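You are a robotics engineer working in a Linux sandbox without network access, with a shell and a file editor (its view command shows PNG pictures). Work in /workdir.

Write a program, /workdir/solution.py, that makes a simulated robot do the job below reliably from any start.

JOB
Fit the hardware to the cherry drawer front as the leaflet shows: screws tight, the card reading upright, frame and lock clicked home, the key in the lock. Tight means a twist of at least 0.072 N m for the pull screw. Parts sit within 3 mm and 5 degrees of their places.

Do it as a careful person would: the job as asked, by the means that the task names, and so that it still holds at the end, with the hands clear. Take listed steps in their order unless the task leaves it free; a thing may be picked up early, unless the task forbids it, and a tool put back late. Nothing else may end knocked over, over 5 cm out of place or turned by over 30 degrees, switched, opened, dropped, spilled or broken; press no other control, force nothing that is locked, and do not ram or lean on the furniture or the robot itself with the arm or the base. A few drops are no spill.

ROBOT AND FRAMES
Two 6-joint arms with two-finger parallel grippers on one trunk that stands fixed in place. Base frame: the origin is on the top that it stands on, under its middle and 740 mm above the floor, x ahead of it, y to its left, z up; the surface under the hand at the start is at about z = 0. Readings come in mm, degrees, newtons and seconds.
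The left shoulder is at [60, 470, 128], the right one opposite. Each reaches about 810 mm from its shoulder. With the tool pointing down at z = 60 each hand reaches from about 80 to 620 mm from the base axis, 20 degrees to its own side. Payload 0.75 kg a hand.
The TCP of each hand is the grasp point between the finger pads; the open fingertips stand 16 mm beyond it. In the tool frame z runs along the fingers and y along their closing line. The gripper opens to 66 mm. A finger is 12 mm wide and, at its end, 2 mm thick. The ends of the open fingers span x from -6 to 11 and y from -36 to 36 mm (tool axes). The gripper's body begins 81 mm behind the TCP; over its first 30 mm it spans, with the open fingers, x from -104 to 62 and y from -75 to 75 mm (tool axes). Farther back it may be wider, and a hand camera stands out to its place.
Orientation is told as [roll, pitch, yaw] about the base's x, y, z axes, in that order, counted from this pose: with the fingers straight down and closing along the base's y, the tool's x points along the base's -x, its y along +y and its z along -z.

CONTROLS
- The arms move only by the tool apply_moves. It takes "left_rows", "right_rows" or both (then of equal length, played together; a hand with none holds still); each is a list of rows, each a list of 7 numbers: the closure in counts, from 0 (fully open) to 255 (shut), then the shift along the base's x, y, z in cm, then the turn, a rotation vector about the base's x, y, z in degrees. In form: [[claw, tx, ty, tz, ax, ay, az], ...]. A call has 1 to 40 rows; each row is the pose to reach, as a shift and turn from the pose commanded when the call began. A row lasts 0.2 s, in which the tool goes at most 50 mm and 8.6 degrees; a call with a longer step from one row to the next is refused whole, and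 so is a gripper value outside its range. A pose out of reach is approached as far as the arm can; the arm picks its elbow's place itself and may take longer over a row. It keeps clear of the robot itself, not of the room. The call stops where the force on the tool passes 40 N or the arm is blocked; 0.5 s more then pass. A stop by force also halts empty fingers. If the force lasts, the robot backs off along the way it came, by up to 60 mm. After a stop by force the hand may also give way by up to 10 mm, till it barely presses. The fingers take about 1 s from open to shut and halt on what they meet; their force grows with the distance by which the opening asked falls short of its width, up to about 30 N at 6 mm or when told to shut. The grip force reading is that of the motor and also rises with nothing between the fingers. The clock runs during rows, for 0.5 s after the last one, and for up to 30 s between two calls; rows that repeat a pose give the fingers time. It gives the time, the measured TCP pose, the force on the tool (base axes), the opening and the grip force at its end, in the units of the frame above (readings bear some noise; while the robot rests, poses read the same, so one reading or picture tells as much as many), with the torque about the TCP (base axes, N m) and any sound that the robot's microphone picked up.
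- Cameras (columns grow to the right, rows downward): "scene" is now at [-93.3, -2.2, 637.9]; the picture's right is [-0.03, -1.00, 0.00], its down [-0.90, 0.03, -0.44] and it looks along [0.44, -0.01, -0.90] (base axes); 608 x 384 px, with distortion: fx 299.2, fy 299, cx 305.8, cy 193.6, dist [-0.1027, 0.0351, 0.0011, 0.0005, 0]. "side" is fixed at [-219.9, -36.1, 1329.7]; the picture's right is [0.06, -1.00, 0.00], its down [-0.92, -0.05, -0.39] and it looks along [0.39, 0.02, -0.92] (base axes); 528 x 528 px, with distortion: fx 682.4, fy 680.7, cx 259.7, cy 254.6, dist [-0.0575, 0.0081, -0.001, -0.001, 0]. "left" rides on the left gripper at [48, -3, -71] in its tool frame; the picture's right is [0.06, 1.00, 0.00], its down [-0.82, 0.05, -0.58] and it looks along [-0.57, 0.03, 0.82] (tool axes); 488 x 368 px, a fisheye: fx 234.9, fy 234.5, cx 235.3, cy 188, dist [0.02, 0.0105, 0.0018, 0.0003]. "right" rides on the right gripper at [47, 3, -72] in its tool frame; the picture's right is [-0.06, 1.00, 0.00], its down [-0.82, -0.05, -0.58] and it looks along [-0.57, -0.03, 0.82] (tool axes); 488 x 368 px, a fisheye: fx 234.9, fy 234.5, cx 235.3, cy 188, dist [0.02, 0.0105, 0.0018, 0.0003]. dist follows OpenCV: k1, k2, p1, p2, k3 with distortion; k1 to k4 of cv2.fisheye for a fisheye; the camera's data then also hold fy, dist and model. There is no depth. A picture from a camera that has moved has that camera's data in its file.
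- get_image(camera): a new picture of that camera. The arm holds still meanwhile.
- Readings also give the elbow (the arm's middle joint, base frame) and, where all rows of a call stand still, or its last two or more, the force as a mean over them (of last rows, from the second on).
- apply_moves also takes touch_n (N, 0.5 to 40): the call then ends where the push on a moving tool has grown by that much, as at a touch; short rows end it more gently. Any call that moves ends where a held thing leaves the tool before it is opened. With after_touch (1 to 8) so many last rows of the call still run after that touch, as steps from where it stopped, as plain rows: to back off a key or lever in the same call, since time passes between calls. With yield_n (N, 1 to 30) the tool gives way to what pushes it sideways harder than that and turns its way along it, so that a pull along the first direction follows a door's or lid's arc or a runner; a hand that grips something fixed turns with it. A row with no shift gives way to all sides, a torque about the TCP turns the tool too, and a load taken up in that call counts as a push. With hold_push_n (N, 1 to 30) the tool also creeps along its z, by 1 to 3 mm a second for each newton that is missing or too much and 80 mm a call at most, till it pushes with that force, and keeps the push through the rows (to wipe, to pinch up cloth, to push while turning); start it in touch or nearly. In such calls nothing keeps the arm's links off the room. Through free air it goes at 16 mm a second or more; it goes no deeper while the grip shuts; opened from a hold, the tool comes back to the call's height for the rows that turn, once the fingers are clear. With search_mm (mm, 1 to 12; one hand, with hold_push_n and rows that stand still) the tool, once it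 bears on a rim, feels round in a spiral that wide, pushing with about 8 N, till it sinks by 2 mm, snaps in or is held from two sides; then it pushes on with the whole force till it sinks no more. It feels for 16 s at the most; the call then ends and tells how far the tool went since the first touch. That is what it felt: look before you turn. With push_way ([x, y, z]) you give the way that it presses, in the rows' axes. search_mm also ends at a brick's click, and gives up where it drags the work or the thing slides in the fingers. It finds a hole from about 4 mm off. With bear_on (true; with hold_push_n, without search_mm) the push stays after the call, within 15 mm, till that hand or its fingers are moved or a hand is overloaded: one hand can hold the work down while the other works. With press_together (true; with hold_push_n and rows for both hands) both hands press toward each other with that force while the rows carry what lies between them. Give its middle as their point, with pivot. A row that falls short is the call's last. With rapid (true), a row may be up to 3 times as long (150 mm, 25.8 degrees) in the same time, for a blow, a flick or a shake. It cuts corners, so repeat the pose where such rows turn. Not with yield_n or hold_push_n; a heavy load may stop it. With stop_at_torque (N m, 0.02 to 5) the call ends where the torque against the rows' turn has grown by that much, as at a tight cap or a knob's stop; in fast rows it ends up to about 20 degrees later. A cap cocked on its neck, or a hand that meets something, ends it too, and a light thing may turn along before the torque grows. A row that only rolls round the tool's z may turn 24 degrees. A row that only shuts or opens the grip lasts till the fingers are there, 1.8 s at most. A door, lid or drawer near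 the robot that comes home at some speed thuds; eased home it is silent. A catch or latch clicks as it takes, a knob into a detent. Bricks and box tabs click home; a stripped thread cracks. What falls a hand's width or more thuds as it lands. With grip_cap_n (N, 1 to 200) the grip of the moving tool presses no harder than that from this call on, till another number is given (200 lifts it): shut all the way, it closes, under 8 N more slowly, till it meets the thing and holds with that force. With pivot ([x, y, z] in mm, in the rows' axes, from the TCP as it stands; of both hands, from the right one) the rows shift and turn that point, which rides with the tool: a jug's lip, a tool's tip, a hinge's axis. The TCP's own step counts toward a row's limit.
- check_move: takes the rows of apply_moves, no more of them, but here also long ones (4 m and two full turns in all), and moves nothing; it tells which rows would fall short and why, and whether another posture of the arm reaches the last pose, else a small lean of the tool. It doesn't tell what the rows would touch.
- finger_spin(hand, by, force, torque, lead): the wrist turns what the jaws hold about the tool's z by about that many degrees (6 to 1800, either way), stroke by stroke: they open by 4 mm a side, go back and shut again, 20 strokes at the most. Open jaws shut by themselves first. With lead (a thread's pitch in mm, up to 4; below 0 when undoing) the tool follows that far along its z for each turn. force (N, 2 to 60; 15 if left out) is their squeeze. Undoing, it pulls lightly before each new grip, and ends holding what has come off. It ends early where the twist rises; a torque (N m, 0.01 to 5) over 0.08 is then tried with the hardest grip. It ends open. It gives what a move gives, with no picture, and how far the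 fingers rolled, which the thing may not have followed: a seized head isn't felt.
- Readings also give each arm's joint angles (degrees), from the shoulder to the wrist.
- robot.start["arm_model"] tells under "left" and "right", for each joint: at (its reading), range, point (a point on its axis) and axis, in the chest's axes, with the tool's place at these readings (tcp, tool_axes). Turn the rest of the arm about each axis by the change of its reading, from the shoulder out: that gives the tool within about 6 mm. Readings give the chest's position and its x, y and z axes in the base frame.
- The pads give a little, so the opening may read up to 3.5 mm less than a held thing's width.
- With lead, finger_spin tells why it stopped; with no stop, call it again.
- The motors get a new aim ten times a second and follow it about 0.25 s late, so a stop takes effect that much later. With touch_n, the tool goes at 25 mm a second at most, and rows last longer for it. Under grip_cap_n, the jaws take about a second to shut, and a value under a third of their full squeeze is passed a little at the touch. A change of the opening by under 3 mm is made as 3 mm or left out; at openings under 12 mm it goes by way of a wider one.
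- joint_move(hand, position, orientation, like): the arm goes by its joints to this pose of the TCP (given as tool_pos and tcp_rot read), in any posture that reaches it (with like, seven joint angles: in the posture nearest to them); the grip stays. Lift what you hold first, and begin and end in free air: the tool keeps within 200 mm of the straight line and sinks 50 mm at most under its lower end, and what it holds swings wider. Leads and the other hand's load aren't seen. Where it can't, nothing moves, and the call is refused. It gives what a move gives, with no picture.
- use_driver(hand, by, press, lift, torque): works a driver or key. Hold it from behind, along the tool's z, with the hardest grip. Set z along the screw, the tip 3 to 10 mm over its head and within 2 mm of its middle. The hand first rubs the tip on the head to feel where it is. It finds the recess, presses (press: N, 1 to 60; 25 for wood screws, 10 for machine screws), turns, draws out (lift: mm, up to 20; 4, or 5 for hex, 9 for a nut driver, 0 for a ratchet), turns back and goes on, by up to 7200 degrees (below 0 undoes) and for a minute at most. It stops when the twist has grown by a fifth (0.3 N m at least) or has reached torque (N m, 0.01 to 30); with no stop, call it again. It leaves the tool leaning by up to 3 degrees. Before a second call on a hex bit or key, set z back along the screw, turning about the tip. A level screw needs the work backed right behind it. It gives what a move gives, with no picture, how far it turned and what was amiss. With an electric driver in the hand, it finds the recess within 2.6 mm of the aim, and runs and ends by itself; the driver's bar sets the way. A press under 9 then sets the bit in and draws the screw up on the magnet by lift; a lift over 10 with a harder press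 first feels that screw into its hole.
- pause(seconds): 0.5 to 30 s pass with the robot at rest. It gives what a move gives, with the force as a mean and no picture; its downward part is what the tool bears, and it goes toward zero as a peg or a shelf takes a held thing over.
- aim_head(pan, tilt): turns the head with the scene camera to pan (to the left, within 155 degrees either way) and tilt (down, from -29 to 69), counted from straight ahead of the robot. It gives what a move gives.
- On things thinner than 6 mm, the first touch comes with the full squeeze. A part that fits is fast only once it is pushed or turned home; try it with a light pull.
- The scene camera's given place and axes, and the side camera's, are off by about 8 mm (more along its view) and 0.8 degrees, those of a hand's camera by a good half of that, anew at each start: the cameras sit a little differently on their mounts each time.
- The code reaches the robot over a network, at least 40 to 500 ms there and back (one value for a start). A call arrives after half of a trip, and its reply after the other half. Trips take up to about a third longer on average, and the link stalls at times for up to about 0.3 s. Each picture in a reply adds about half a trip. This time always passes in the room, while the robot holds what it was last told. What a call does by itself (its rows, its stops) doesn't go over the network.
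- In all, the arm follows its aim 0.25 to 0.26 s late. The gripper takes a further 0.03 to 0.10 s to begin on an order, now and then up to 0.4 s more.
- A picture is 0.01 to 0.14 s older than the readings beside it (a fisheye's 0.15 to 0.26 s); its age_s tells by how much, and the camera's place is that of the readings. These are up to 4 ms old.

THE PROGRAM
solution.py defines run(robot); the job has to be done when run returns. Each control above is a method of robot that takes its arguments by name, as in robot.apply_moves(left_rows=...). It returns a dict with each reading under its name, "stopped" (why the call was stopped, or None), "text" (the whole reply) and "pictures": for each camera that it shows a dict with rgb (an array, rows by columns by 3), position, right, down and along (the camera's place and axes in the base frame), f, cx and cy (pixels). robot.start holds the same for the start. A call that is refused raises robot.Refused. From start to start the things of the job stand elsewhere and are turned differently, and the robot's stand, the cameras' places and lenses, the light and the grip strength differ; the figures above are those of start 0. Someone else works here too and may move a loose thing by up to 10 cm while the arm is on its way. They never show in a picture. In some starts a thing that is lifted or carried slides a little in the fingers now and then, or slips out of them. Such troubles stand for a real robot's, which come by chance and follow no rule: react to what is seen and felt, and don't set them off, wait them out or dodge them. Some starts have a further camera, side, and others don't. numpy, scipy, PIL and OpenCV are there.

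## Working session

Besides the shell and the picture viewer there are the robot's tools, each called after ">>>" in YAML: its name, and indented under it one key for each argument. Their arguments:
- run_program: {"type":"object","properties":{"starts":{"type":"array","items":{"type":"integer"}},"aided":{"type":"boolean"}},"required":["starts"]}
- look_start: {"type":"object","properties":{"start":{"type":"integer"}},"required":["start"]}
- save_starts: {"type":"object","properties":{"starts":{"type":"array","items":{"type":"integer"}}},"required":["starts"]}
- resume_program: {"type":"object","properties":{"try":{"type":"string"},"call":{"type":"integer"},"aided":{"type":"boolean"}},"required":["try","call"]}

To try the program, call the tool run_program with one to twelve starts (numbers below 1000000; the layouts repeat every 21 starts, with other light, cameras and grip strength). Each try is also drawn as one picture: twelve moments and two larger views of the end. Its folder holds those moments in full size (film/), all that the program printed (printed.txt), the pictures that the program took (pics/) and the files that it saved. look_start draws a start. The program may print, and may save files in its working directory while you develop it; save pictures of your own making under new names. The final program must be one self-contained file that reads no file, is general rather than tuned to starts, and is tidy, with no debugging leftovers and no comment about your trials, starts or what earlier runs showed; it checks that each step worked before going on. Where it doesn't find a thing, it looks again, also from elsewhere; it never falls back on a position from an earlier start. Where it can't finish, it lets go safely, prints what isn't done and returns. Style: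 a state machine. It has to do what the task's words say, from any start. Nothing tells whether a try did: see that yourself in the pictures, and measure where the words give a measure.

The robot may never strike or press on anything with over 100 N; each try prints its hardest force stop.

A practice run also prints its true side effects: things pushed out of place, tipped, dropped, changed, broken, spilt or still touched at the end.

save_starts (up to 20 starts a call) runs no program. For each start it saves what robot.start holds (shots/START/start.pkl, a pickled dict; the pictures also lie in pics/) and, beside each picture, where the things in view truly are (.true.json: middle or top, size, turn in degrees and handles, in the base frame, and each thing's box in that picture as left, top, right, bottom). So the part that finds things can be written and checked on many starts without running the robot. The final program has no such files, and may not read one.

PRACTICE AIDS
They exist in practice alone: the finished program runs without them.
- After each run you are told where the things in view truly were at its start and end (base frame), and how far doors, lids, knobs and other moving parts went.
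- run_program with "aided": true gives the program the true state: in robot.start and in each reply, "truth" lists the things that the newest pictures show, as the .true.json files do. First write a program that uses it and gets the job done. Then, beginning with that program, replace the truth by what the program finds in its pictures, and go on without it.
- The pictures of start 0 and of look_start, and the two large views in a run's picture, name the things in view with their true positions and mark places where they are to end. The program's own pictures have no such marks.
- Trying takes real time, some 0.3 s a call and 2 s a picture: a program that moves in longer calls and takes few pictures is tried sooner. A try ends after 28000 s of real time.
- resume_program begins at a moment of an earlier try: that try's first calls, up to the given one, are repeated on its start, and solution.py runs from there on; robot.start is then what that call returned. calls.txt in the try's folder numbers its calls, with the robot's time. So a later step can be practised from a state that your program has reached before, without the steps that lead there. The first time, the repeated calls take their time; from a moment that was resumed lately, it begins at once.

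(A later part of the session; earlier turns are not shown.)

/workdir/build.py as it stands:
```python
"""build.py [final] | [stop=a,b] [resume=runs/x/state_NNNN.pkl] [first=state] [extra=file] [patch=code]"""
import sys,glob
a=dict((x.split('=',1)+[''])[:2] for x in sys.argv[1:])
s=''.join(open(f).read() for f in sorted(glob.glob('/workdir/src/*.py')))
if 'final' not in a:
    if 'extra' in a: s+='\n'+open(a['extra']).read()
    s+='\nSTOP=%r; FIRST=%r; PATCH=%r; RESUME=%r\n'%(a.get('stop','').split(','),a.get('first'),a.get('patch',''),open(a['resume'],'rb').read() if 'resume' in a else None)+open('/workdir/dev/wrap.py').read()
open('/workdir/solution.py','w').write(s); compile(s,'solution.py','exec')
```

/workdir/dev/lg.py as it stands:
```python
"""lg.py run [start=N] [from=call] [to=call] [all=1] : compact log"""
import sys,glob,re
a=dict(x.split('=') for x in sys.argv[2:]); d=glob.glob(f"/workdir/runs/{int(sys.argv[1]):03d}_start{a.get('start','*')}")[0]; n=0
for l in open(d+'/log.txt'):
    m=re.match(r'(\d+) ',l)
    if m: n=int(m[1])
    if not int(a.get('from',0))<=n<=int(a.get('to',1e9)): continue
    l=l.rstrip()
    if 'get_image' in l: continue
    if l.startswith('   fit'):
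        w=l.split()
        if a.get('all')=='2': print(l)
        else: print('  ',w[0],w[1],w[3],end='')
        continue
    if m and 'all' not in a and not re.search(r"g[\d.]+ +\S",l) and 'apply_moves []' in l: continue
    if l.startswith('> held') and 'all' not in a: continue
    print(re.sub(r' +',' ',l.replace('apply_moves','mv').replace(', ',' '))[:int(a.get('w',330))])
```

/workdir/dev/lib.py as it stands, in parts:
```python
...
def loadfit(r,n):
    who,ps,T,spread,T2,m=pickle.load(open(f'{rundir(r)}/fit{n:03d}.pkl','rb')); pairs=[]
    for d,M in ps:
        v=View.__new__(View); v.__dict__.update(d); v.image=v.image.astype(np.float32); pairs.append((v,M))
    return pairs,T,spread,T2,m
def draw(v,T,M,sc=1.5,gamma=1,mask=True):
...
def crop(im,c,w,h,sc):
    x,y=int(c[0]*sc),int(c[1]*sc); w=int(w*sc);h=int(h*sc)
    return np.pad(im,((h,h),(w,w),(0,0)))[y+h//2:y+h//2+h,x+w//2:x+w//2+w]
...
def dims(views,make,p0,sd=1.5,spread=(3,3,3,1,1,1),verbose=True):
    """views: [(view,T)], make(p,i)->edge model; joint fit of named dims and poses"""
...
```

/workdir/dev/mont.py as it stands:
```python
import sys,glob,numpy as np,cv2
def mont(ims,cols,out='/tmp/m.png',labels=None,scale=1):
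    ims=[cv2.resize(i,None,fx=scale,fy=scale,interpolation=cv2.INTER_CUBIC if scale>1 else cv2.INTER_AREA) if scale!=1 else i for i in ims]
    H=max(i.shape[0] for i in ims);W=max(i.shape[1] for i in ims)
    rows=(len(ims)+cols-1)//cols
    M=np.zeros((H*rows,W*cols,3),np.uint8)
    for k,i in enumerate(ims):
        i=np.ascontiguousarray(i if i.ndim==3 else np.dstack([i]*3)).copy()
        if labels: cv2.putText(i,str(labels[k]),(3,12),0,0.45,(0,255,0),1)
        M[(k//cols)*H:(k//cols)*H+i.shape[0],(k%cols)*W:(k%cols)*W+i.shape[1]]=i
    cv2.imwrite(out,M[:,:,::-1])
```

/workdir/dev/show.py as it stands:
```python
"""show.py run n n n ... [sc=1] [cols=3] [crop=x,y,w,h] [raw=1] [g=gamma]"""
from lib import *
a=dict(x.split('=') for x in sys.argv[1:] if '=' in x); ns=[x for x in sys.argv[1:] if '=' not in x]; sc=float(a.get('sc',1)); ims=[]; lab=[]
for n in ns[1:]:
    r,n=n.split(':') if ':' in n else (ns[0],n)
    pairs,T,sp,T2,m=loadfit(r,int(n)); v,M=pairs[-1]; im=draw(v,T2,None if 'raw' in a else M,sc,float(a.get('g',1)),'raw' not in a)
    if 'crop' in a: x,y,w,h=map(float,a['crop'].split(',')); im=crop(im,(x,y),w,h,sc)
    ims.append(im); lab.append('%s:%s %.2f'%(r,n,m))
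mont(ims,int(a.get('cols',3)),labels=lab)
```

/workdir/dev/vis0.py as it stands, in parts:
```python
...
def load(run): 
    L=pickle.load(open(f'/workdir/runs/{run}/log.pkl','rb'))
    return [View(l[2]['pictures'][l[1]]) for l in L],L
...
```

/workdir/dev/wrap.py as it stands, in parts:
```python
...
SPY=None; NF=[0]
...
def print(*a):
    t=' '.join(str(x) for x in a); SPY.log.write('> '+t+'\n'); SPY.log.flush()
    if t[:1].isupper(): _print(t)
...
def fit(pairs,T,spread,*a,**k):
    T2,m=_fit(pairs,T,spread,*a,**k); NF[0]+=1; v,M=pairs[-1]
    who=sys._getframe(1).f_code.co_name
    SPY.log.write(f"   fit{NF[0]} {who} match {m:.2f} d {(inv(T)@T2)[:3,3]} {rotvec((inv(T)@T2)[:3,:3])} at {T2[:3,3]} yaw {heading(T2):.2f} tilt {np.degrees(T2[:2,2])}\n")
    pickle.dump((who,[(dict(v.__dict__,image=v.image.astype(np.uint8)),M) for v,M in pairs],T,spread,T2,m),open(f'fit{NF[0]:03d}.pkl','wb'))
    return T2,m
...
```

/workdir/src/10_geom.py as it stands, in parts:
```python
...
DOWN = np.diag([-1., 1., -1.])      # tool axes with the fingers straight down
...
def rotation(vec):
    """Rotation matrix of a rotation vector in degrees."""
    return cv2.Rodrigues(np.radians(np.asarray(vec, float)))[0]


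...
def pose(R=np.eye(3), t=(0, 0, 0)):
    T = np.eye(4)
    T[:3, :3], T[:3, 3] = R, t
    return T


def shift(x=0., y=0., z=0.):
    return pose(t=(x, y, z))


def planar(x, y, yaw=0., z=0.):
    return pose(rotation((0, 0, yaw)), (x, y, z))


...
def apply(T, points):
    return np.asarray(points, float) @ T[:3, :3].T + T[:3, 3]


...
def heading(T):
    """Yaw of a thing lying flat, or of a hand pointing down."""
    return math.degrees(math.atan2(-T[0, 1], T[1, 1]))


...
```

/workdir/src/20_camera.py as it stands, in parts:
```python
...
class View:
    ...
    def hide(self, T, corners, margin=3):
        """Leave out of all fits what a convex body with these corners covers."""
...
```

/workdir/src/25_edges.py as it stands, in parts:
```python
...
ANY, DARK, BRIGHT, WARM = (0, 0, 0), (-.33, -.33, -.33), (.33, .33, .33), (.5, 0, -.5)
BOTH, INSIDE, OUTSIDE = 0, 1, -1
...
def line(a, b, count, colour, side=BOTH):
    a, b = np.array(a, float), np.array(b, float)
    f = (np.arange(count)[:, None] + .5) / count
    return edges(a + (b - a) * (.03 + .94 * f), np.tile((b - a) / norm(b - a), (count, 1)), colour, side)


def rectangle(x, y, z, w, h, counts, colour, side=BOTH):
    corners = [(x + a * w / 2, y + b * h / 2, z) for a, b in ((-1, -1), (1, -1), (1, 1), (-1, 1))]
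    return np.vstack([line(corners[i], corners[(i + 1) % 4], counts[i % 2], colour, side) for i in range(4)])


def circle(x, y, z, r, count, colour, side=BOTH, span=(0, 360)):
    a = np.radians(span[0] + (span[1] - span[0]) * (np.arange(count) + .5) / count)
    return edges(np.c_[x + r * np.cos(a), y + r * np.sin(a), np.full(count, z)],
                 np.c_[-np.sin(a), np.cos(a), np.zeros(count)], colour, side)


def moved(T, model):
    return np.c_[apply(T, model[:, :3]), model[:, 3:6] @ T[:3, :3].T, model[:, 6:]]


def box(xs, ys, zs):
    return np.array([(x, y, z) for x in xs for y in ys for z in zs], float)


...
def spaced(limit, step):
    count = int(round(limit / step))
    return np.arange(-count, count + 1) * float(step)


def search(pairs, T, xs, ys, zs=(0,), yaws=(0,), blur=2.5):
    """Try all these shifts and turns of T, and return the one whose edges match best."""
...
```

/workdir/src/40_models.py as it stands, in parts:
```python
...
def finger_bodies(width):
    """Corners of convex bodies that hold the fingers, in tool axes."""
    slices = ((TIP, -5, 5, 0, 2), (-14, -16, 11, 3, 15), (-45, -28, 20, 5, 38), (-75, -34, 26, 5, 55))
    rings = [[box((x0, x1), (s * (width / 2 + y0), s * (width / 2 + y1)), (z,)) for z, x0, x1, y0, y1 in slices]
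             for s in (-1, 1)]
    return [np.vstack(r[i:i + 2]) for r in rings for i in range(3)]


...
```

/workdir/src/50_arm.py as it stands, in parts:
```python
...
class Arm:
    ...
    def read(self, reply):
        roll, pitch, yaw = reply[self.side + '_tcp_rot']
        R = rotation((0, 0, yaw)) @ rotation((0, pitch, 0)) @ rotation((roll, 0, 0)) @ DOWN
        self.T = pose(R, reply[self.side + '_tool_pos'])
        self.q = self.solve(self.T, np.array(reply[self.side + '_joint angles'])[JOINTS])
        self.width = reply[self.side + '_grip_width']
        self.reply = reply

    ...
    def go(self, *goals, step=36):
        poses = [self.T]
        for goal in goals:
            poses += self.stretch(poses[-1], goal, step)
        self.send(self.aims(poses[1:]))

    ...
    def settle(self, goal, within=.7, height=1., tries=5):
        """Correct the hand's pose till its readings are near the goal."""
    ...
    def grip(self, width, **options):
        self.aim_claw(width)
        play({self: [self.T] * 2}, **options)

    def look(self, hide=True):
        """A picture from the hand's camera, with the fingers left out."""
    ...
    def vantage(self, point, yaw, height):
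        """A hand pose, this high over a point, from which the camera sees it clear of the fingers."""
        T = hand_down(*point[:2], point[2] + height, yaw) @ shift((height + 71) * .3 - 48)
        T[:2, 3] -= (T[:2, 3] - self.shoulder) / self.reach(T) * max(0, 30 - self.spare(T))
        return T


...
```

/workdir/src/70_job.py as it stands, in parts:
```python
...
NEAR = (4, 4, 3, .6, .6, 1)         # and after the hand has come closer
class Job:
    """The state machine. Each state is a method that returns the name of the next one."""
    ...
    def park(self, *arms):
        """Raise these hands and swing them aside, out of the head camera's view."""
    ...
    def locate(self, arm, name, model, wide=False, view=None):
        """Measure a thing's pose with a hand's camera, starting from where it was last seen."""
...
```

View /tmp/m.png

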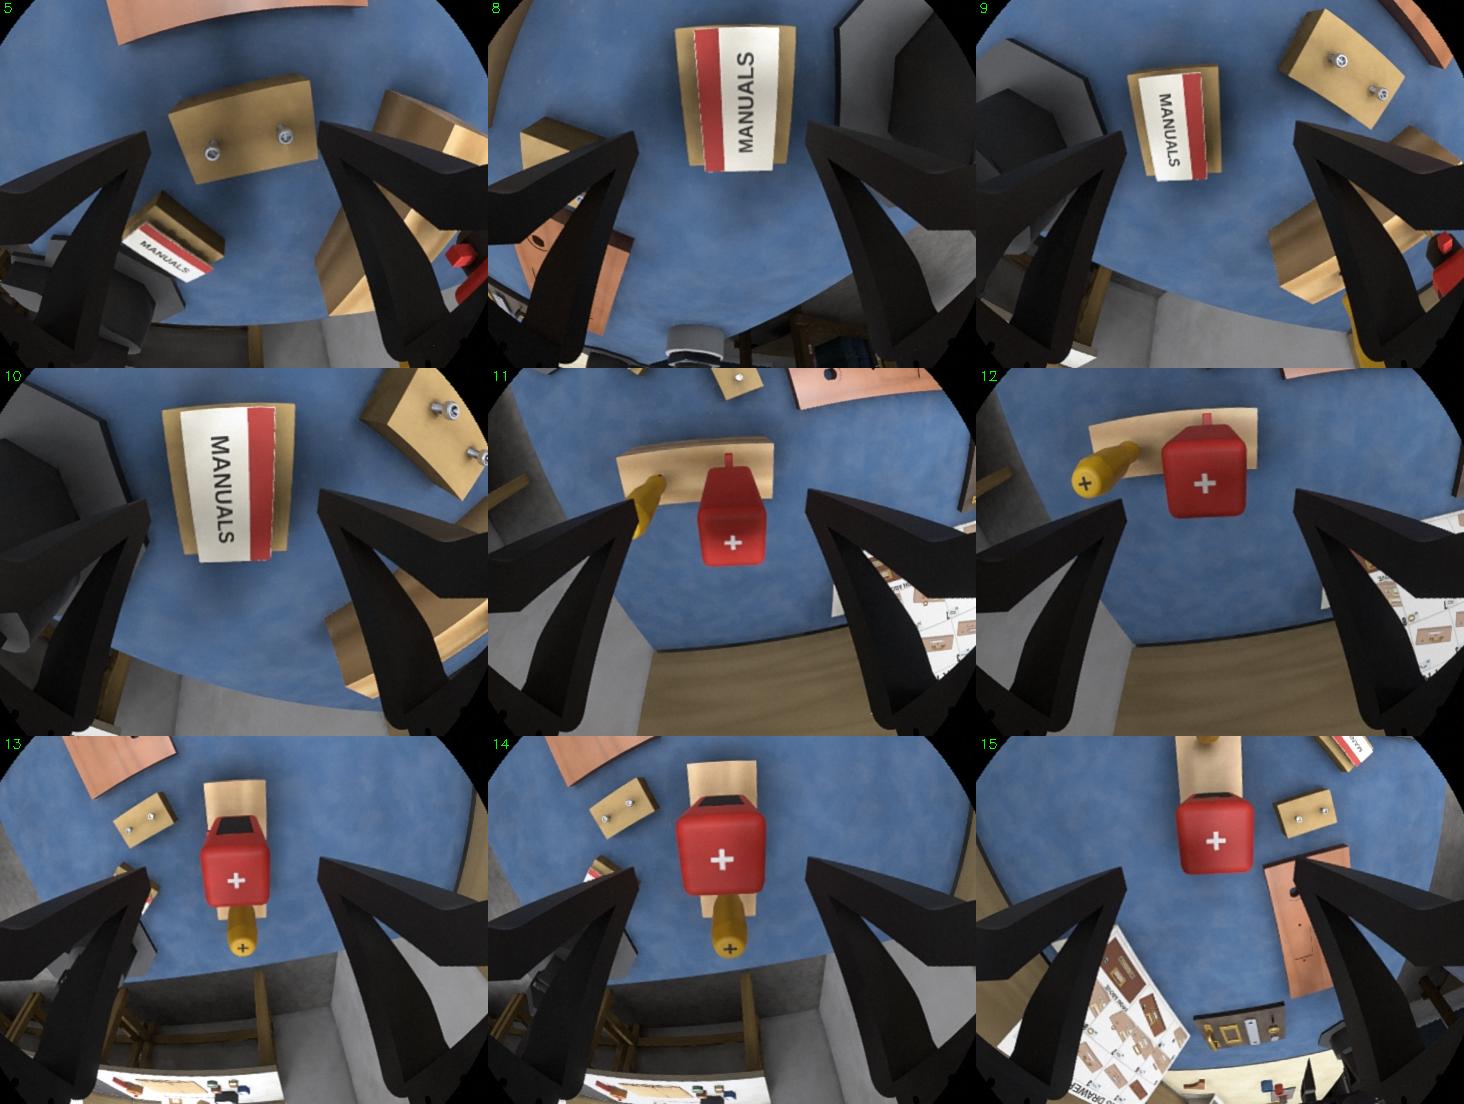

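```bash
cd /workdir; grep -h -o '"now": [-0-9.]*, "shut_open": \[-5' shots/*/pics/000_scene.true.json | sort | uniq -c; python3 - <<'E'
import json,glob
for s in range(20):
    o=[]
    for f in sorted(glob.glob(f'/workdir/shots/{s}/pics/*.true.json')):
        for t in json.load(open(f))['things']:
            if t['name'].startswith('way'): o.append(t['now'])
    print(s,set(o),end='; ')
E
cat > /tmp/x.py <<'E'
RED=(.5,-.5,-.3)
def _peek(self):
    arm=self.right; arm.claw=0
    self.left.go(shift(z=70)@self.left.T); self.park(self.left)
    M={'screws':np.vstack([rectangle(0,0,30,50,80,(12,16),WARM,INSIDE)]),
       'card':np.vstack([rectangle(0,0,32,76,38,(16,10),BRIGHT,INSIDE)]),
       'driver':np.vstack([rectangle(42,0,70,190,70,(24,10),WARM,INSIDE),rectangle(0,0,223,42,42,(10,10),RED,INSIDE)])}
    for name,z in (('screws',40),('card',32)):
        for yaw,h in ((0,110),(0,40),(90,40)):
            P=self.places[name]
            if h>100: arm.go(shift(z=max(0,280-arm.T[2,3]))@arm.T,arm.vantage(apply(P,(0,0,z)),heading(P)+yaw,240),arm.vantage(apply(P,(0,0,z)),heading(P)+yaw,h),step=48)
            else: arm.go(P@shift(z=z+h)@pose(rotation((0,0,yaw))@DOWN))
            try: self.locate(arm,name,M[name],wide=h>100)
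            except Trouble as e: print(e)
    P=self.places['driver']; G=pose(rotation((0,0,90))@DOWN,(0,0,170))
    arm.go(shift(z=285-arm.T[2,3])@arm.T,arm.vantage(apply(P,(10,0,226)),heading(P)+90,65),step=48)
    P=self.locate(arm,'driver',M['driver'],wide=True)
    for z in (85,40,0):
        arm.go(P@shift(z=z)@G); arm.settle(P@shift(z=z)@G,1.5,2)
        try: P=self.locate(arm,'driver',M['driver'])
        except Trouble as e: print(e)
    arm.grip(0)
    fit([(arm.look(),M['driver'])],P,NEAR)
    print({k:v for k,v in SPY.truth.items() if 'electric' in k})
    return 'done'
Job.peek=_peek
E
python3 build.py resume=runs/022_start0/state_0089.pkl first=peek extra=/tmp/x.py "patch=j.fitted=['plate','pull']; j.left.claw=180"
```

```text
     20 "now": 5.0, "shut_open": [-5
0 {5.0}; 1 {5.0}; 2 {5.0}; 3 {5.0}; 4 {5.0}; 5 {5.0}; 6 {5.0}; 7 {5.0}; 8 {5.0}; 9 {5.0}; 10 {5.0}; 11 {5.0}; 12 {5.0}; 13 {5.0}; 14 {5.0}; 15 {5.0}; 16 {5.0}; 17 {5.0}; 18 {5.0}; 19 {5.0}; 
```

>>> resume_program:
  try: "022_start0"
  call: 107
  aided: true

```text
start 0: the program ran to its end; ended at 208 s after 27 calls; force stops 0; side effects: hw drivers power is still touched; picture: runs/033_start0/film.png
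truly, at the start (base frame, mm): cherry drawer front middle [232.0, -15.0, 10.0], turned -83.0 degrees; pull backplate middle [387.0, 289.0, 26.0], turned -88.0 degrees; drawer pull middle [503.0, 293.0, 31.0], turned -88.0 degrees; label card middle [183.0, -358.0, 31.0], turned -52.0 degrees; lock ring middle [328.0, 288.0, 26.0], turned -88.0 degrees; drawer key middle [331.0, 228.0, 25.0], turned -88.0 degrees; pull screw middle [234.0, -257.0, 32.0], turned -78.0 degrees; pull screw middle [273.0, -249.0, 32.0], turned -78.0 degrees; card frame middle [448.0, 291.0, 16.0], turned -88.0 degrees; drawer lock middle [326.0, 348.0, 16.0], turned -88.0 degrees; hardware board middle [413.0, 290.0, 14.0], turned -88.0 degrees; electric cross screwdriver middle [382.0, -285.0, 159.0], turned -99.0 degrees; way bar (green end pushed in: it drives in; red: o middle [377.0, -284.0, 108.0], slid to 5.0 (shut -5.0, open 5.0); electric cross screwdriver shaft middle [383.0, -285.0, 55.0], turned to -0.0 degrees (shut 0.0, open 360.0); screw block middle [253.0, -253.0, 15.0], turned -78.0 degrees; cross screwdriver middle [370.0, -367.0, 101.0], turned -99.0 degrees
truly, at the end (base frame, mm): cherry drawer front middle [253.0, 3.0, 10.0], turned -5.0 degrees; pull backplate middle [251.0, -31.0, 21.0], turned -5.0 degrees; drawer pull middle [250.0, -31.0, 37.0], turned -5.0 degrees; label card middle [183.0, -358.0, 31.0], turned -52.0 degrees; lock ring middle [328.0, 288.0, 26.0], turned -88.0 degrees; drawer key middle [330.0, 228.0, 25.0], turned -88.0 degrees; pull screw middle [234.0, -257.0, 32.0], turned -78.0 degrees; pull screw middle [273.0, -249.0, 32.0], turned -78.0 degrees; card frame middle [448.0, 291.0, 16.0], turned -88.0 degrees; drawer lock middle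 [326.0, 348.0, 16.0], turned -88.0 degrees; electric cross screwdriver middle [386.0, -284.0, 159.0], turned -108.0 degrees; way bar (green end pushed in: it drives in; red: o middle [380.0, -283.0, 109.0], slid to 5.0 (shut -5.0, open 5.0); cross screwdriver middle [370.0, -367.0, 101.0], turned -99.0 degrees; tool block middle [376.0, -327.0, 35.0], turned -99.0 degrees; screw block middle [253.0, -253.0, 15.0], turned -78.0 degrees; card rest middle [183.0, -358.0, 15.0], turned -52.0 degrees
truly, parts that move: way bar (green end pushed in: it drives in; red: o slides from -5 (shut) to 5 (open) mm: 5 at the start, 5 to 5 on the way, 5 at the end; electric cross screwdriver shaft turns from 0 (shut) to 360 (open) degrees: -0 at the start, -0 to -0 on the way, 0 at the end
```

```bash
cd /workdir; python3 dev/lg.py 33 all=2 w=200 | cut -c1-500;  python3 dev/show.py 33 2 3 5 6 7 8 9 10 11 sc=1.2 cols=3
```

```text
90 163.1 pause [('seconds' 0.5)]
91 164.2 pause [('seconds' 0.5)]
=== peek after call 91 t=164.2
92 166.0 mv [] l [245.4 -34.8 164.5] [-1.6 -3.6 -2.7] F[-0.9 0.0 -1.2] w19.4 g0.1
93 171.6 mv [] l [241.2 471.6 297.0] [-1.4 0.3 -0.1] F[2.7 1.6 0.8] w19.4 g0.1
94 178.6 mv [] r [247.9 -246.3 146.2] [-0.9 -0.9 -79.9] F[2.6 4.5 -0.5] w65.6 g0.0
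   fit1 locate match 1.00 d [-0.13 -0.43 -0.49] [-1.04  0.14 -1.11] at [ 251.34 -257.43   -0.49] yaw -79.11 tilt [1.05 0.07]
96 180.6 mv [] r [254.3 -258.5 82.9] [-0.8 0.1 -79.1] F[2.5 1.6 1.2] w65.6 g0.1
   fit2 locate match 1.00 d [ 0.36 -0.37  0.02] [ 0.08  0.04 -0.11] at [ 252.53 -257.57   -0.5 ] yaw -79.22 tilt [0.98 0.02]
98 185.6 mv [] r [251.6 -260.1 76.3] [0.0 2.7 10.6] F[-0.4 -0.8 -1.1] w65.6 g0.2
   fit3 locate match 1.00 d [-0.48 -0.22  0.22] [ 0.19 -0.06  0.11] at [ 256.36 -254.82   -0.34] yaw -79.11 tilt [0.78 0.04]
100 192.3 mv [] r [179.6 -353.6 147.1] [0.3 -1.1 -52.8] F[2.4 4.3 5.8] w65.6 g0.1
   fit4 locate match 0.95 d [ 7.35 -1.33 -9.76] [-0.67  0.45 -0.05] at [ 176.21 -371.69   -9.76] yaw -53.05 tilt [0.8  0.04]
102 193.9 mv [] r [177.4 -366.4 89.4] [-0.2 0.0 -53.1] F[-0.8 1.5 7.9] w65.6 g0.0 ["right hand out of reach approached as far as the arm can: row 4 (row 4: the arm would meet the robot's body; short b
   fit5 locate match 0.95 d [ 0.29 -0.03  2.3 ] [ 0.04  0.03 -0.02] at [ 177.59 -371.04   -7.48] yaw -53.07 tilt [ 0.79 -0.01]
104 195.2 mv [] r [177.5 -366.4 88.4] [0.0 0.0 -52.8] F[-0.5 -1.8 6.2] w65.6 g0.1 ["right hand out of reach approached as far as the arm can: row 3 (row 3: the arm would meet the robot's body; short b
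   fit6 locate match 0.95 d [ 1.57 -0.24  0.12] [ 0.06  0.03 -0.12] at [ 177.44 -371.24   -7.36] yaw -53.19 tilt [ 0.76 -0.07]
106 199.7 mv [] r [393.6 -301.9 281.7] [-1.3 0.9 -14.9] F[-11.1 -6.1 -11.3] w65.6 g0.2
   fit7 locate match 0.53 d [ 3.86 -4.65  0.37] [-1.5  -1.32  1.7 ] at [ 381.94 -286.54    0.37] yaw -99.32 tilt [1.71 1.03]
108 201.5 mv [] r [390.2 -281.2 255.9] [-1.0 1.4 -9.4] F[-3.2 -1.4 -2.9] w65.6 g0.2
   fit8 locate match 0.52 d [ 0.71  0.36 -1.22] [ 0.01 -0.06 -0.08] at [ 382.14 -287.32   -0.84] yaw -99.40 tilt [1.71 1.09]
110 203.2 mv [] r [389.0 -283.3 208.4] [-1.6 1.6 -9.4] F[11.7 5.4 6.5] w65.6 g0.1
   fit9 locate match 0.30 d [-0.73  0.39 -0.73] [-0.05  0.25 -0.53] at [ 384.1  -286.92   -1.64] yaw -99.93 tilt [1.72 0.84]
> the driver is not where it was
112 204.9 mv [] r [385.6 -284.8 169.1] [-1.3 1.5 -9.4] F[5.6 2.1 2.1] w65.6 g0.0
113 206.1 mv [] r [386.3 -284.5 169.0] [-1.2 1.4 -9.4] F[-4.7 -2.9 -0.4] w65.6 g0.1
   fit10 locate match 0.30 d [-0.54  0.76 -0.63] [ 0.06  0.32 -0.31] at [ 382.96 -286.93   -1.5 ] yaw -99.71 tilt [1.59 0.79]
> the driver is not where it was
115 208.1 mv [] r [386.6 -284.3 168.9] [-1.1 1.3 -9.4] F[-1.8 -2.0 2.6] w44.0 g30.0
   fit11 _peek match 0.38 d [-0.54  1.88 -0.59] [ 0.14  0.27 -0.17] at [ 384.07 -287.1    -1.49] yaw -99.56 tilt [1.53 0.85]
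> {'electric cross screwdriver': {'name': 'electric cross screwdriver' 'centre': [386.0 -284.0 159.0] 'size': [42.0 42.0 134.0] 'yaw': -108.0 'tilt': 1 'foot_top_z': [91.0 227.0]} 'electric cross scre
real 48 s
```

View /tmp/m.png

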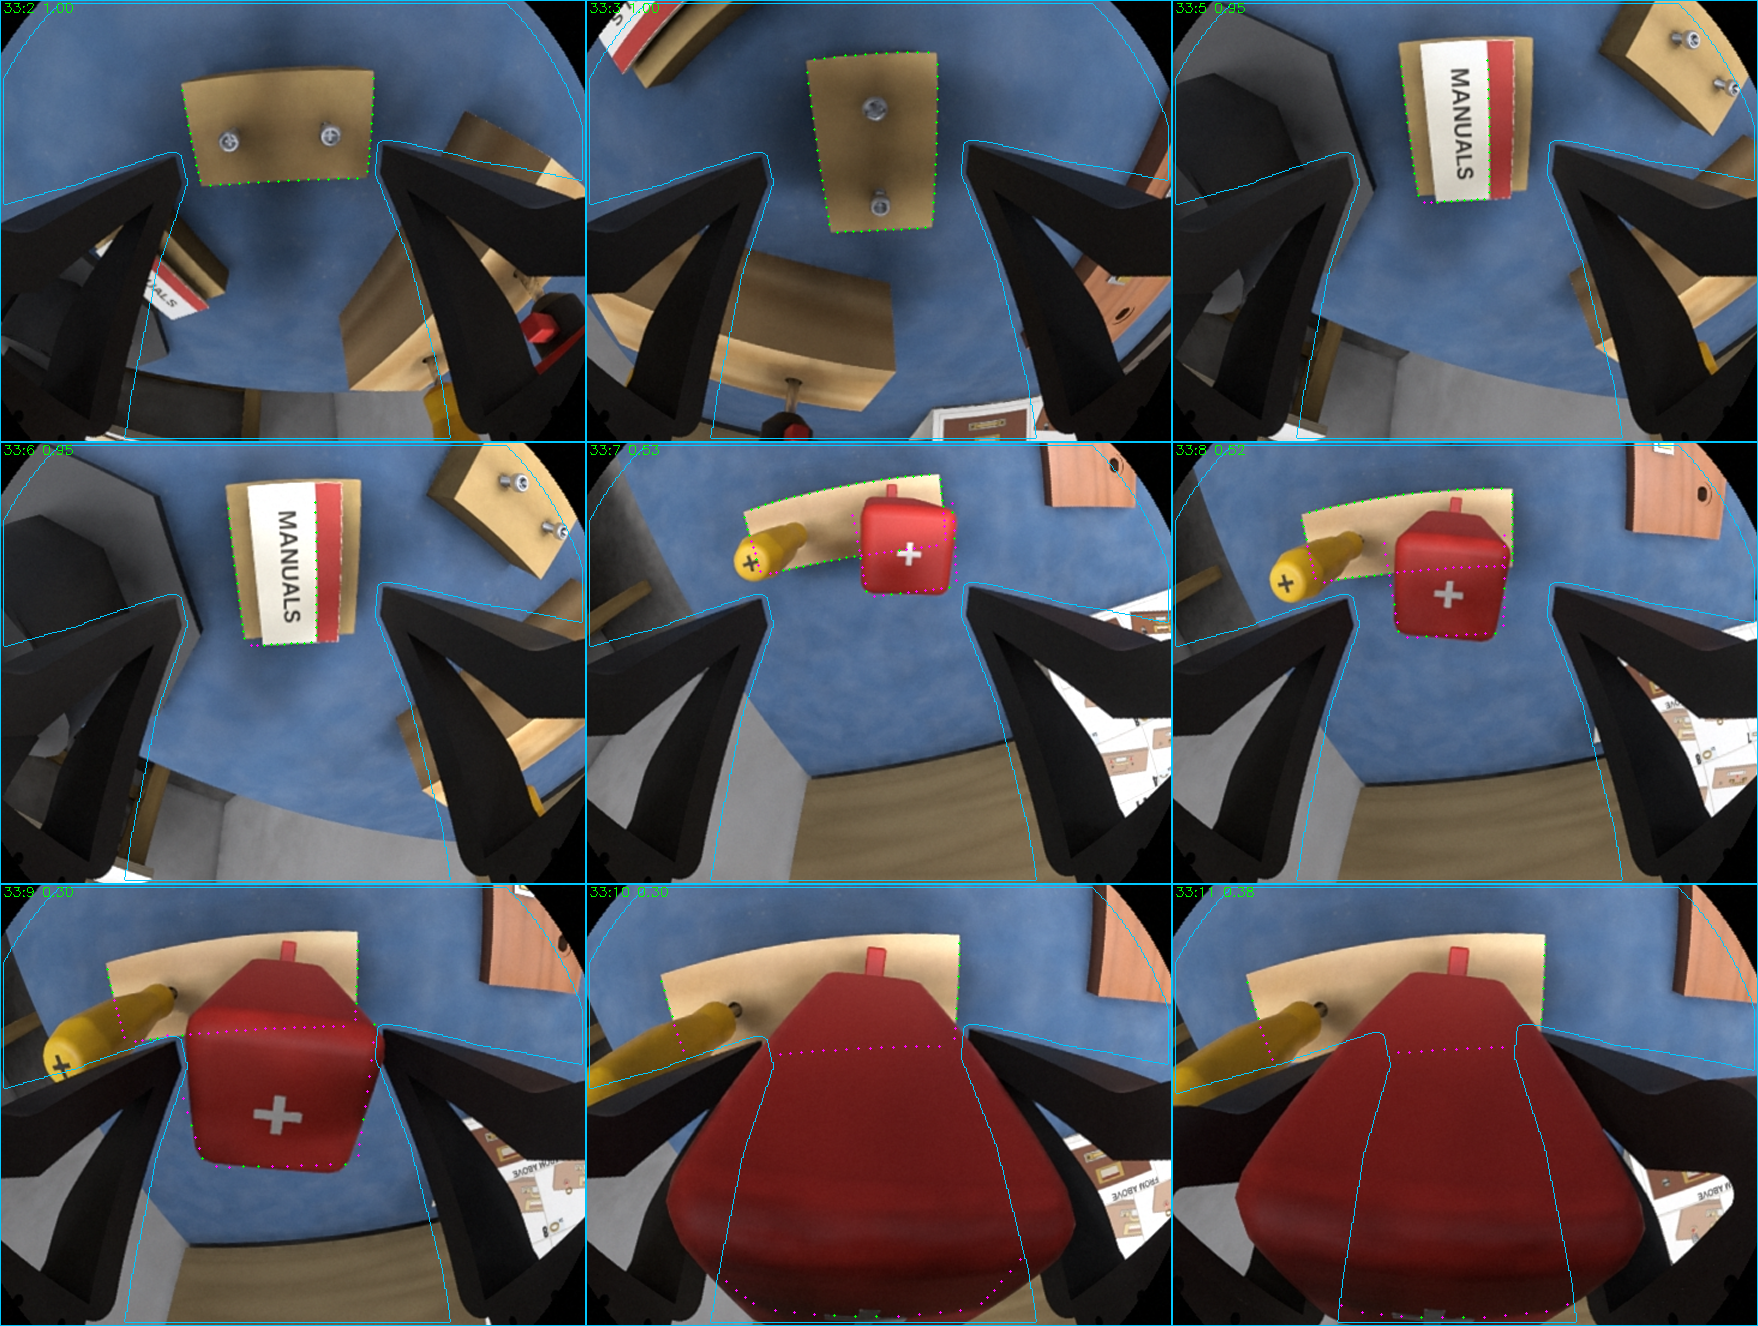

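```bash
cd /workdir
cat > /tmp/a.py <<'E'
import sys; sys.path.insert(0,'/workdir/dev')
from lib import *
RED=(.5,-.5,-.3); PALE=(-.2,.5,.5)
V=lambda n:(loadfit(33,n)[0][0][0],loadfit(33,n)[3])
ims=[]
# screws
views=[V(n) for n in(1,2,3)]
def make(p,i): return np.vstack([rectangle(0,0,30,50,80,(12,16),WARM,INSIDE)]+[circle(p['x%d'%k],s*20+p['y%d'%k],p['z'],p['r'],14,(-.5,0,.5)) for k,s in enumerate((-1,1))])
p,Ts=dims(views,make,dict(x0=0,x1=0,y0=0,y1=0,z=41.5,r=4.5))
ims+=[crop(draw(views[i][0],Ts[i],make(p,i),2.5),(235,110),220,190,2.5) for i in(1,2)]
# card
views=[]
def make(p,i): return np.vstack([rectangle(0,0,32,p['w'],p['h'],(16,10),ANY,INSIDE),line((38,p['s'],32),(-38,p['s'],32),16,PALE),rectangle(p['x'],p['y'],p['z'],p['rw'],p['rh'],(16,10),WARM,INSIDE)[:16],rectangle(p['x'],p['y'],p['z'],p['rw'],p['rh'],(16,10),WARM,INSIDE)[-26:]])
p0=dict(w=76,h=38,s=9,x=0,y=0,z=20,rw=80,rh=60)
for n in(4,5,6):
    v,T=V(n); T=T.copy(); T[2,3]=0; T=search([(v,make(p0,0))],T,spaced(20,1),spaced(20,1),spaced(4,2),blur=1.5); views.append((v,T))
p,Ts=dims(views,make,p0,sd=3)
for T in Ts: print(T[:3,3],heading(T))
ims+=[crop(draw(views[i][0],Ts[i],make(p,i),2.5),(235,110),220,190,2.5) for i in(1,)]
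# driver top
def plus(a,b,z): return np.vstack([moved(planar(0,0,k),np.vstack([line((b,-b,z),(a,-b,z),3,PALE),line((a,-b,z),(a,b,z),2,PALE),line((a,b,z),(b,b,z),3,PALE)])) for k in(0,90,180,270)])
def make(p,i): return np.vstack([plus(p['a'],p['b'],226),moved(shift(),np.vstack([moved(planar(0,0,k),line((p['h'],-16,p['z']),(p['h'],16,p['z']),10,RED,INSIDE)) for k in(0,90,180,270)]))])
p0=dict(a=6,b=1.2,h=20.5,z=223); views=[]
for n in(7,8,9):
    v,T=V(n); T=search([(v,make(p0,0))],T,spaced(8,1),spaced(8,1),spaced(4,2),spaced(14,2),blur=1.5); views.append((v,T))
p,Ts=dims(views,make,p0,sd=1,spread=(3,3,1,.3,.3,2))
for T in Ts: print(apply(T,(0,0,226)),heading(T))
ims+=[crop(draw(views[i][0],Ts[i],make(p,i),2.5),(235,150),220,190,2.5) for i in(0,1,2)]
mont(ims,3)
E
python3 /tmp/a.py && echo ok
```

```text
{'x0': '-0.10±0.12', 'x1': '-0.25±0.12', 'y0': '-0.18±0.09', 'y1': '-0.15±0.15', 'z': '42.17±0.34', 'r': '4.41±0.03'} med 0.07
{'w': '76.44±0.88', 'h': '37.72±0.43', 's': '8.37±0.10', 'x': '-0.11±1.39', 'y': '0.07±0.09', 'z': '23.42±1.48', 'rw': '80.06±2.69', 'rh': '59.03±0.87'} med 0.11
[ 181.86 -361.15    0.66] -53.12832846870797
[ 183.28 -361.7    -0.85] -53.132816883106145
[ 183.04 -361.78   -0.63] -53.13079505928941
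{'a': '5.26±0.07', 'b': '1.25±0.02', 'h': '20.75±0.25', 'z': '222.61±0.18'} med 0.12
[ 391.07 -282.85  224.75] -108.99332778857263
[ 391.73 -283.2   223.72] -109.14329037873507
[ 392.52 -283.1   224.38] -109.21043944012033
ok
```

View /tmp/m.png

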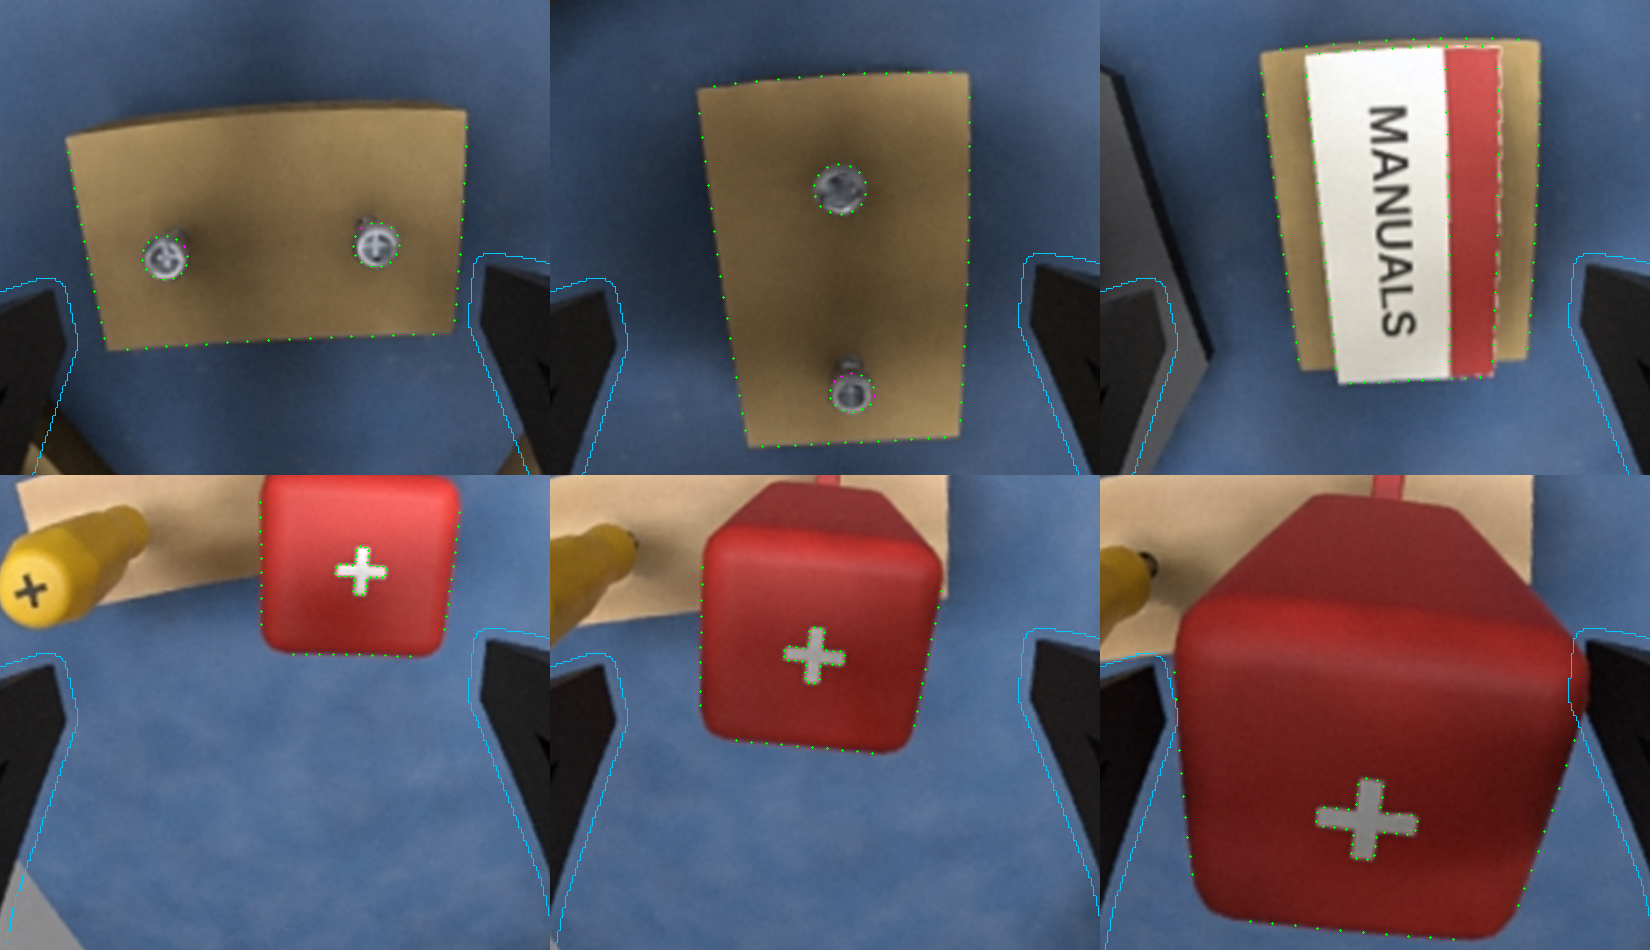

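```bash
cd /workdir; cat >> src/45_parts.py <<'E'


RED, PALE, STEEL = (.5, -.5, -.3), (-.2, .5, .5), (-.5, 0, .5)
SCREW_HEAD, SCREW_LENGTH = 43, 22       # top of a screw that stands in its block
DRIVER_REST, DRIVER_TOP = shift(z=6), 220       # the driver's frame lies in its tip
DRIVER_GRASP = pose(rotation((0, 0, 90)) @ DOWN, (0, 0, 164))


def quartered(*parts):
    return np.vstack([moved(planar(0, 0, yaw), part) for yaw in (0, 90, 180, 270) for part in parts])


def block_edges(colour, x, w, h, z, counts):
    """A plain block's outline: its top's far edges and its foot's near ones."""
    return np.vstack([rectangle(x, 0, z, w, h, counts, colour, INSIDE), rectangle(x, 0, 0, w, h, counts, colour, OUTSIDE)])


def head_edges(y):
    return circle(0, y, SCREW_HEAD - .8, 4.4, 14, STEEL)


SCREW_BLOCK = block_edges(WARM, 0, 50, 80, 30, (14, 18))
STAND = block_edges(WARM, 42, 190, 70, 70, (30, 12))
DRIVER_CAP = quartered(line((1.25, -1.25, 220), (5.25, -1.25, 220), 3, PALE), line((5.25, -1.25, 220), (5.25, 1.25, 220), 2, PALE),
                       line((5.25, 1.25, 220), (1.25, 1.25, 220), 3, PALE),
                       line((20.75, -16, 216.6), (20.75, 16, 216.6), 10, RED, INSIDE))
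DRIVER_FACE = np.vstack([line((19.9, -19.1, 92), (19.9, -19.1, 140), 14, RED), line((-19.9, -19.1, 140), (-19.9, -19.1, 92), 14, RED),
                         line((-14, -20.5, 88), (14, -20.5, 88), 12, RED)])
DRIVER_BODY = box((-21, 21), (-21, 21), (86, 220))
E
cat > /tmp/x.py <<'E'
def _peek(self):
    arm=self.right; arm.claw=0
    self.left.go(shift(z=70)@self.left.T); self.park(self.left)
    S=self.places['driver']
    arm.go(arm.vantage(apply(S,(10,0,226)),heading(S)+90,65),step=48)
    v=arm.look(); S=self.locate(arm,'driver',np.vstack([STAND,moved(DRIVER_REST,DRIVER_CAP)]),wide=True,view=v)
    D=S@DRIVER_REST
    for z in (85,40):
        arm.go(D@shift(z=z)@DRIVER_GRASP); arm.settle(D@shift(z=z)@DRIVER_GRASP,1.5,2)
        v=arm.look(); D=search([(v,DRIVER_CAP)],D,spaced(6,1),spaced(6,1),yaws=spaced(12,2),blur=1.5)
        D,m=fit([(v,DRIVER_CAP)],D,(3,3,1,.3,.3,2))
    arm.go(D@DRIVER_GRASP); arm.settle(D@DRIVER_GRASP,1,2)
    arm.grip(0)
    v=arm.look(hide=False); D2,m=fit([(v,DRIVER_FACE)],D@shift(z=164),(2,2,1,1,1,2)) if 0 else fit([(v,DRIVER_FACE)],D,(2,2,1,1,1,2))
    v.hide(D,DRIVER_BODY); S=self.locate(arm,'driver',STAND,view=v)
    print('tip',(inv(arm.T)@D)[:3,3],(inv(arm.T)@D2)[:3,3],(inv(arm.T)@S@DRIVER_REST)[:3,3])
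    self.held=inv(arm.T)@D2
    arm.go(shift(z=80)@arm.T,step=20)
    return 'peek2'
def _tipview(self,name,model,wide=False):
    arm=self.right; v=arm.look(hide=False); D,m=fit([(v,DRIVER_FACE)],arm.T@self.held,(2,2,1,1,1,2))
    print('tip',(inv(arm.T)@D)[:3,3])
    for b in finger_bodies(arm.width): v.hide(arm.T,b,4)
    v.hide(D,DRIVER_BODY); v.hide(D,box((-5,5),(-32,0),(96,108)))
    return self.locate(arm,name,model,wide,v)
def _over(self,T,p,yaw): return T@planar(p[0],p[1],yaw,p[2])@inv(self.held)
def _say(arm,r):
    arm.read(r); print(r['text'][-900:] if 0 else [l for l in r['text'].split('\n') if not l.startswith(('left','right_','chest','head','truth'))]); print({k:v for k,v in r.items() if not k.startswith(('left','right','chest','head','truth','text'))})
    print([(t['name'],t['centre'],t.get('tilt')) for t in r.get('truth') or [] if 'screw' in t['name']])
def _peek2(self):
    arm=self.right; B=self.places['screws']
    arm.go(self.over(B,(-45,20,88),-90),step=30)
    B=self.tipview('screws',SCREW_BLOCK,True)
    B=self.tipview('screws',SCREW_BLOCK)
    for z in (62,50):
        arm.go(self.over(B,(0,20,z),-90),step=20); arm.settle(self.over(B,(0,20,z),-90),.7,1.5)
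        B=self.tipview('screws',SCREW_BLOCK)
        print('off',(inv(B)@arm.T@self.held)[:3,3])
    _say(arm,self.robot.use_driver(hand='right',by=90,press=5,lift=3))
    B=self.tipview('screws',SCREW_BLOCK)
    print('off',(inv(B)@arm.T@self.held)[:3,3])
    print([(t['name'],t['centre'],t.get('tilt')) for t in SPY.truth.values() if 'screw' in t['name']])
    return 'done'
Job.peek=_peek; Job.peek2=_peek2; Job.tipview=_tipview; Job.over=_over
E
python3 build.py resume=runs/022_start0/state_0089.pkl first=peek extra=/tmp/x.py "patch=j.fitted=['plate','pull']; j.left.claw=180"
```

```text
(no output)
```

>>> resume_program:
  try: "022_start0"
  call: 107
  aided: true

```text
start 0: the program crashed; ended at 194 s after 21 calls; force stops 0; side effects: hw drivers power is still touched; picture: runs/034_start0/film.png
truly, at the start (base frame, mm): cherry drawer front middle [232.0, -15.0, 10.0], turned -83.0 degrees; pull backplate middle [387.0, 289.0, 26.0], turned -88.0 degrees; drawer pull middle [503.0, 293.0, 31.0], turned -88.0 degrees; label card middle [183.0, -358.0, 31.0], turned -52.0 degrees; lock ring middle [328.0, 288.0, 26.0], turned -88.0 degrees; drawer key middle [331.0, 228.0, 25.0], turned -88.0 degrees; pull screw middle [234.0, -257.0, 32.0], turned -78.0 degrees; pull screw middle [273.0, -249.0, 32.0], turned -78.0 degrees; card frame middle [448.0, 291.0, 16.0], turned -88.0 degrees; drawer lock middle [326.0, 348.0, 16.0], turned -88.0 degrees; hardware board middle [413.0, 290.0, 14.0], turned -88.0 degrees; electric cross screwdriver middle [382.0, -285.0, 159.0], turned -99.0 degrees; way bar (green end pushed in: it drives in; red: o middle [377.0, -284.0, 108.0], slid to 5.0 (shut -5.0, open 5.0); electric cross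 screwdriver shaft middle [383.0, -285.0, 55.0], turned to -0.0 degrees (shut 0.0, open 360.0); screw block middle [253.0, -253.0, 15.0], turned -78.0 degrees; cross screwdriver middle [370.0, -367.0, 101.0], turned -99.0 degrees
truly, at the end (base frame, mm): cherry drawer front middle [253.0, 3.0, 10.0], turned -5.0 degrees; pull backplate middle [251.0, -31.0, 21.0], turned -5.0 degrees; drawer pull middle [250.0, -31.0, 37.0], turned -5.0 degrees; label card middle [183.0, -358.0, 31.0], turned -52.0 degrees; lock ring middle [328.0, 288.0, 26.0], turned -88.0 degrees; drawer key middle [330.0, 228.0, 25.0], turned -88.0 degrees; pull screw middle [234.0, -257.0, 32.0], turned -78.0 degrees; pull screw middle [273.0, -249.0, 32.0], turned -78.0 degrees; card frame middle [448.0, 291.0, 16.0], turned -88.0 degrees; drawer lock middle [326.0, 348.0, 16.0], turned -88.0 degrees; electric cross screwdriver middle [263.0, -197.0, 245.0], turned -170.0 degrees; way bar (green end pushed in: it drives in; red: o middle [263.0, -194.0, 195.0], slid to 5.0 (shut -5.0, open 5.0); electric cross screwdriver shaft middle [266.0, -200.0, 141.0], turned to 0.2 degrees (shut 0.0, open 360.0); cross screwdriver middle [370.0, -367.0, 101.0], turned -99.0 degrees; screw block middle [253.0, -253.0, 15.0], turned -78.0 degrees; tool block middle [376.0, -327.0, 35.0], turned -99.0 degrees
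truly, parts that move: way bar (green end pushed in: it drives in; red: o slides from -5 (shut) to 5 (open) mm: 5 at the start, 5 to 5 on the way, 5 at the end; electric cross screwdriver shaft turns from 0 (shut) to 360 (open) degrees: -0 at the start, -0 to 0.2 on the way, 0.2 at the end
Traceback (most recent call last):
  File "solution.py", line 994, in run
    j.run(FIRST or state)
    ~~~~~^^^^^^^^^^^^^^^^
  File "solution.py", line 888, in run
    state = self.step(state)
  File "solution.py", line 980, in _st
    return _step(j,state)
  File "solution.py", line 891, in step
    return getattr(self, state)()
           ~~~~~~~~~~~~~~~~~~~~^^
  File "solution.py", line 929, in _peek2
    B=self.tipview('screws',SCREW_BLOCK,True)
  File "solution.py", line 921, in _tipview
    return self.locate(arm,name,model,wide,v)
           ~~~~~~~~~~~^^^^^^^^^^^^^^^^^^^^^^^
  File "solution.py", line 724, in locate
    raise Trouble(f'the {name} is not where it was')
<run_path>.Trouble: the screws is not where it was
```

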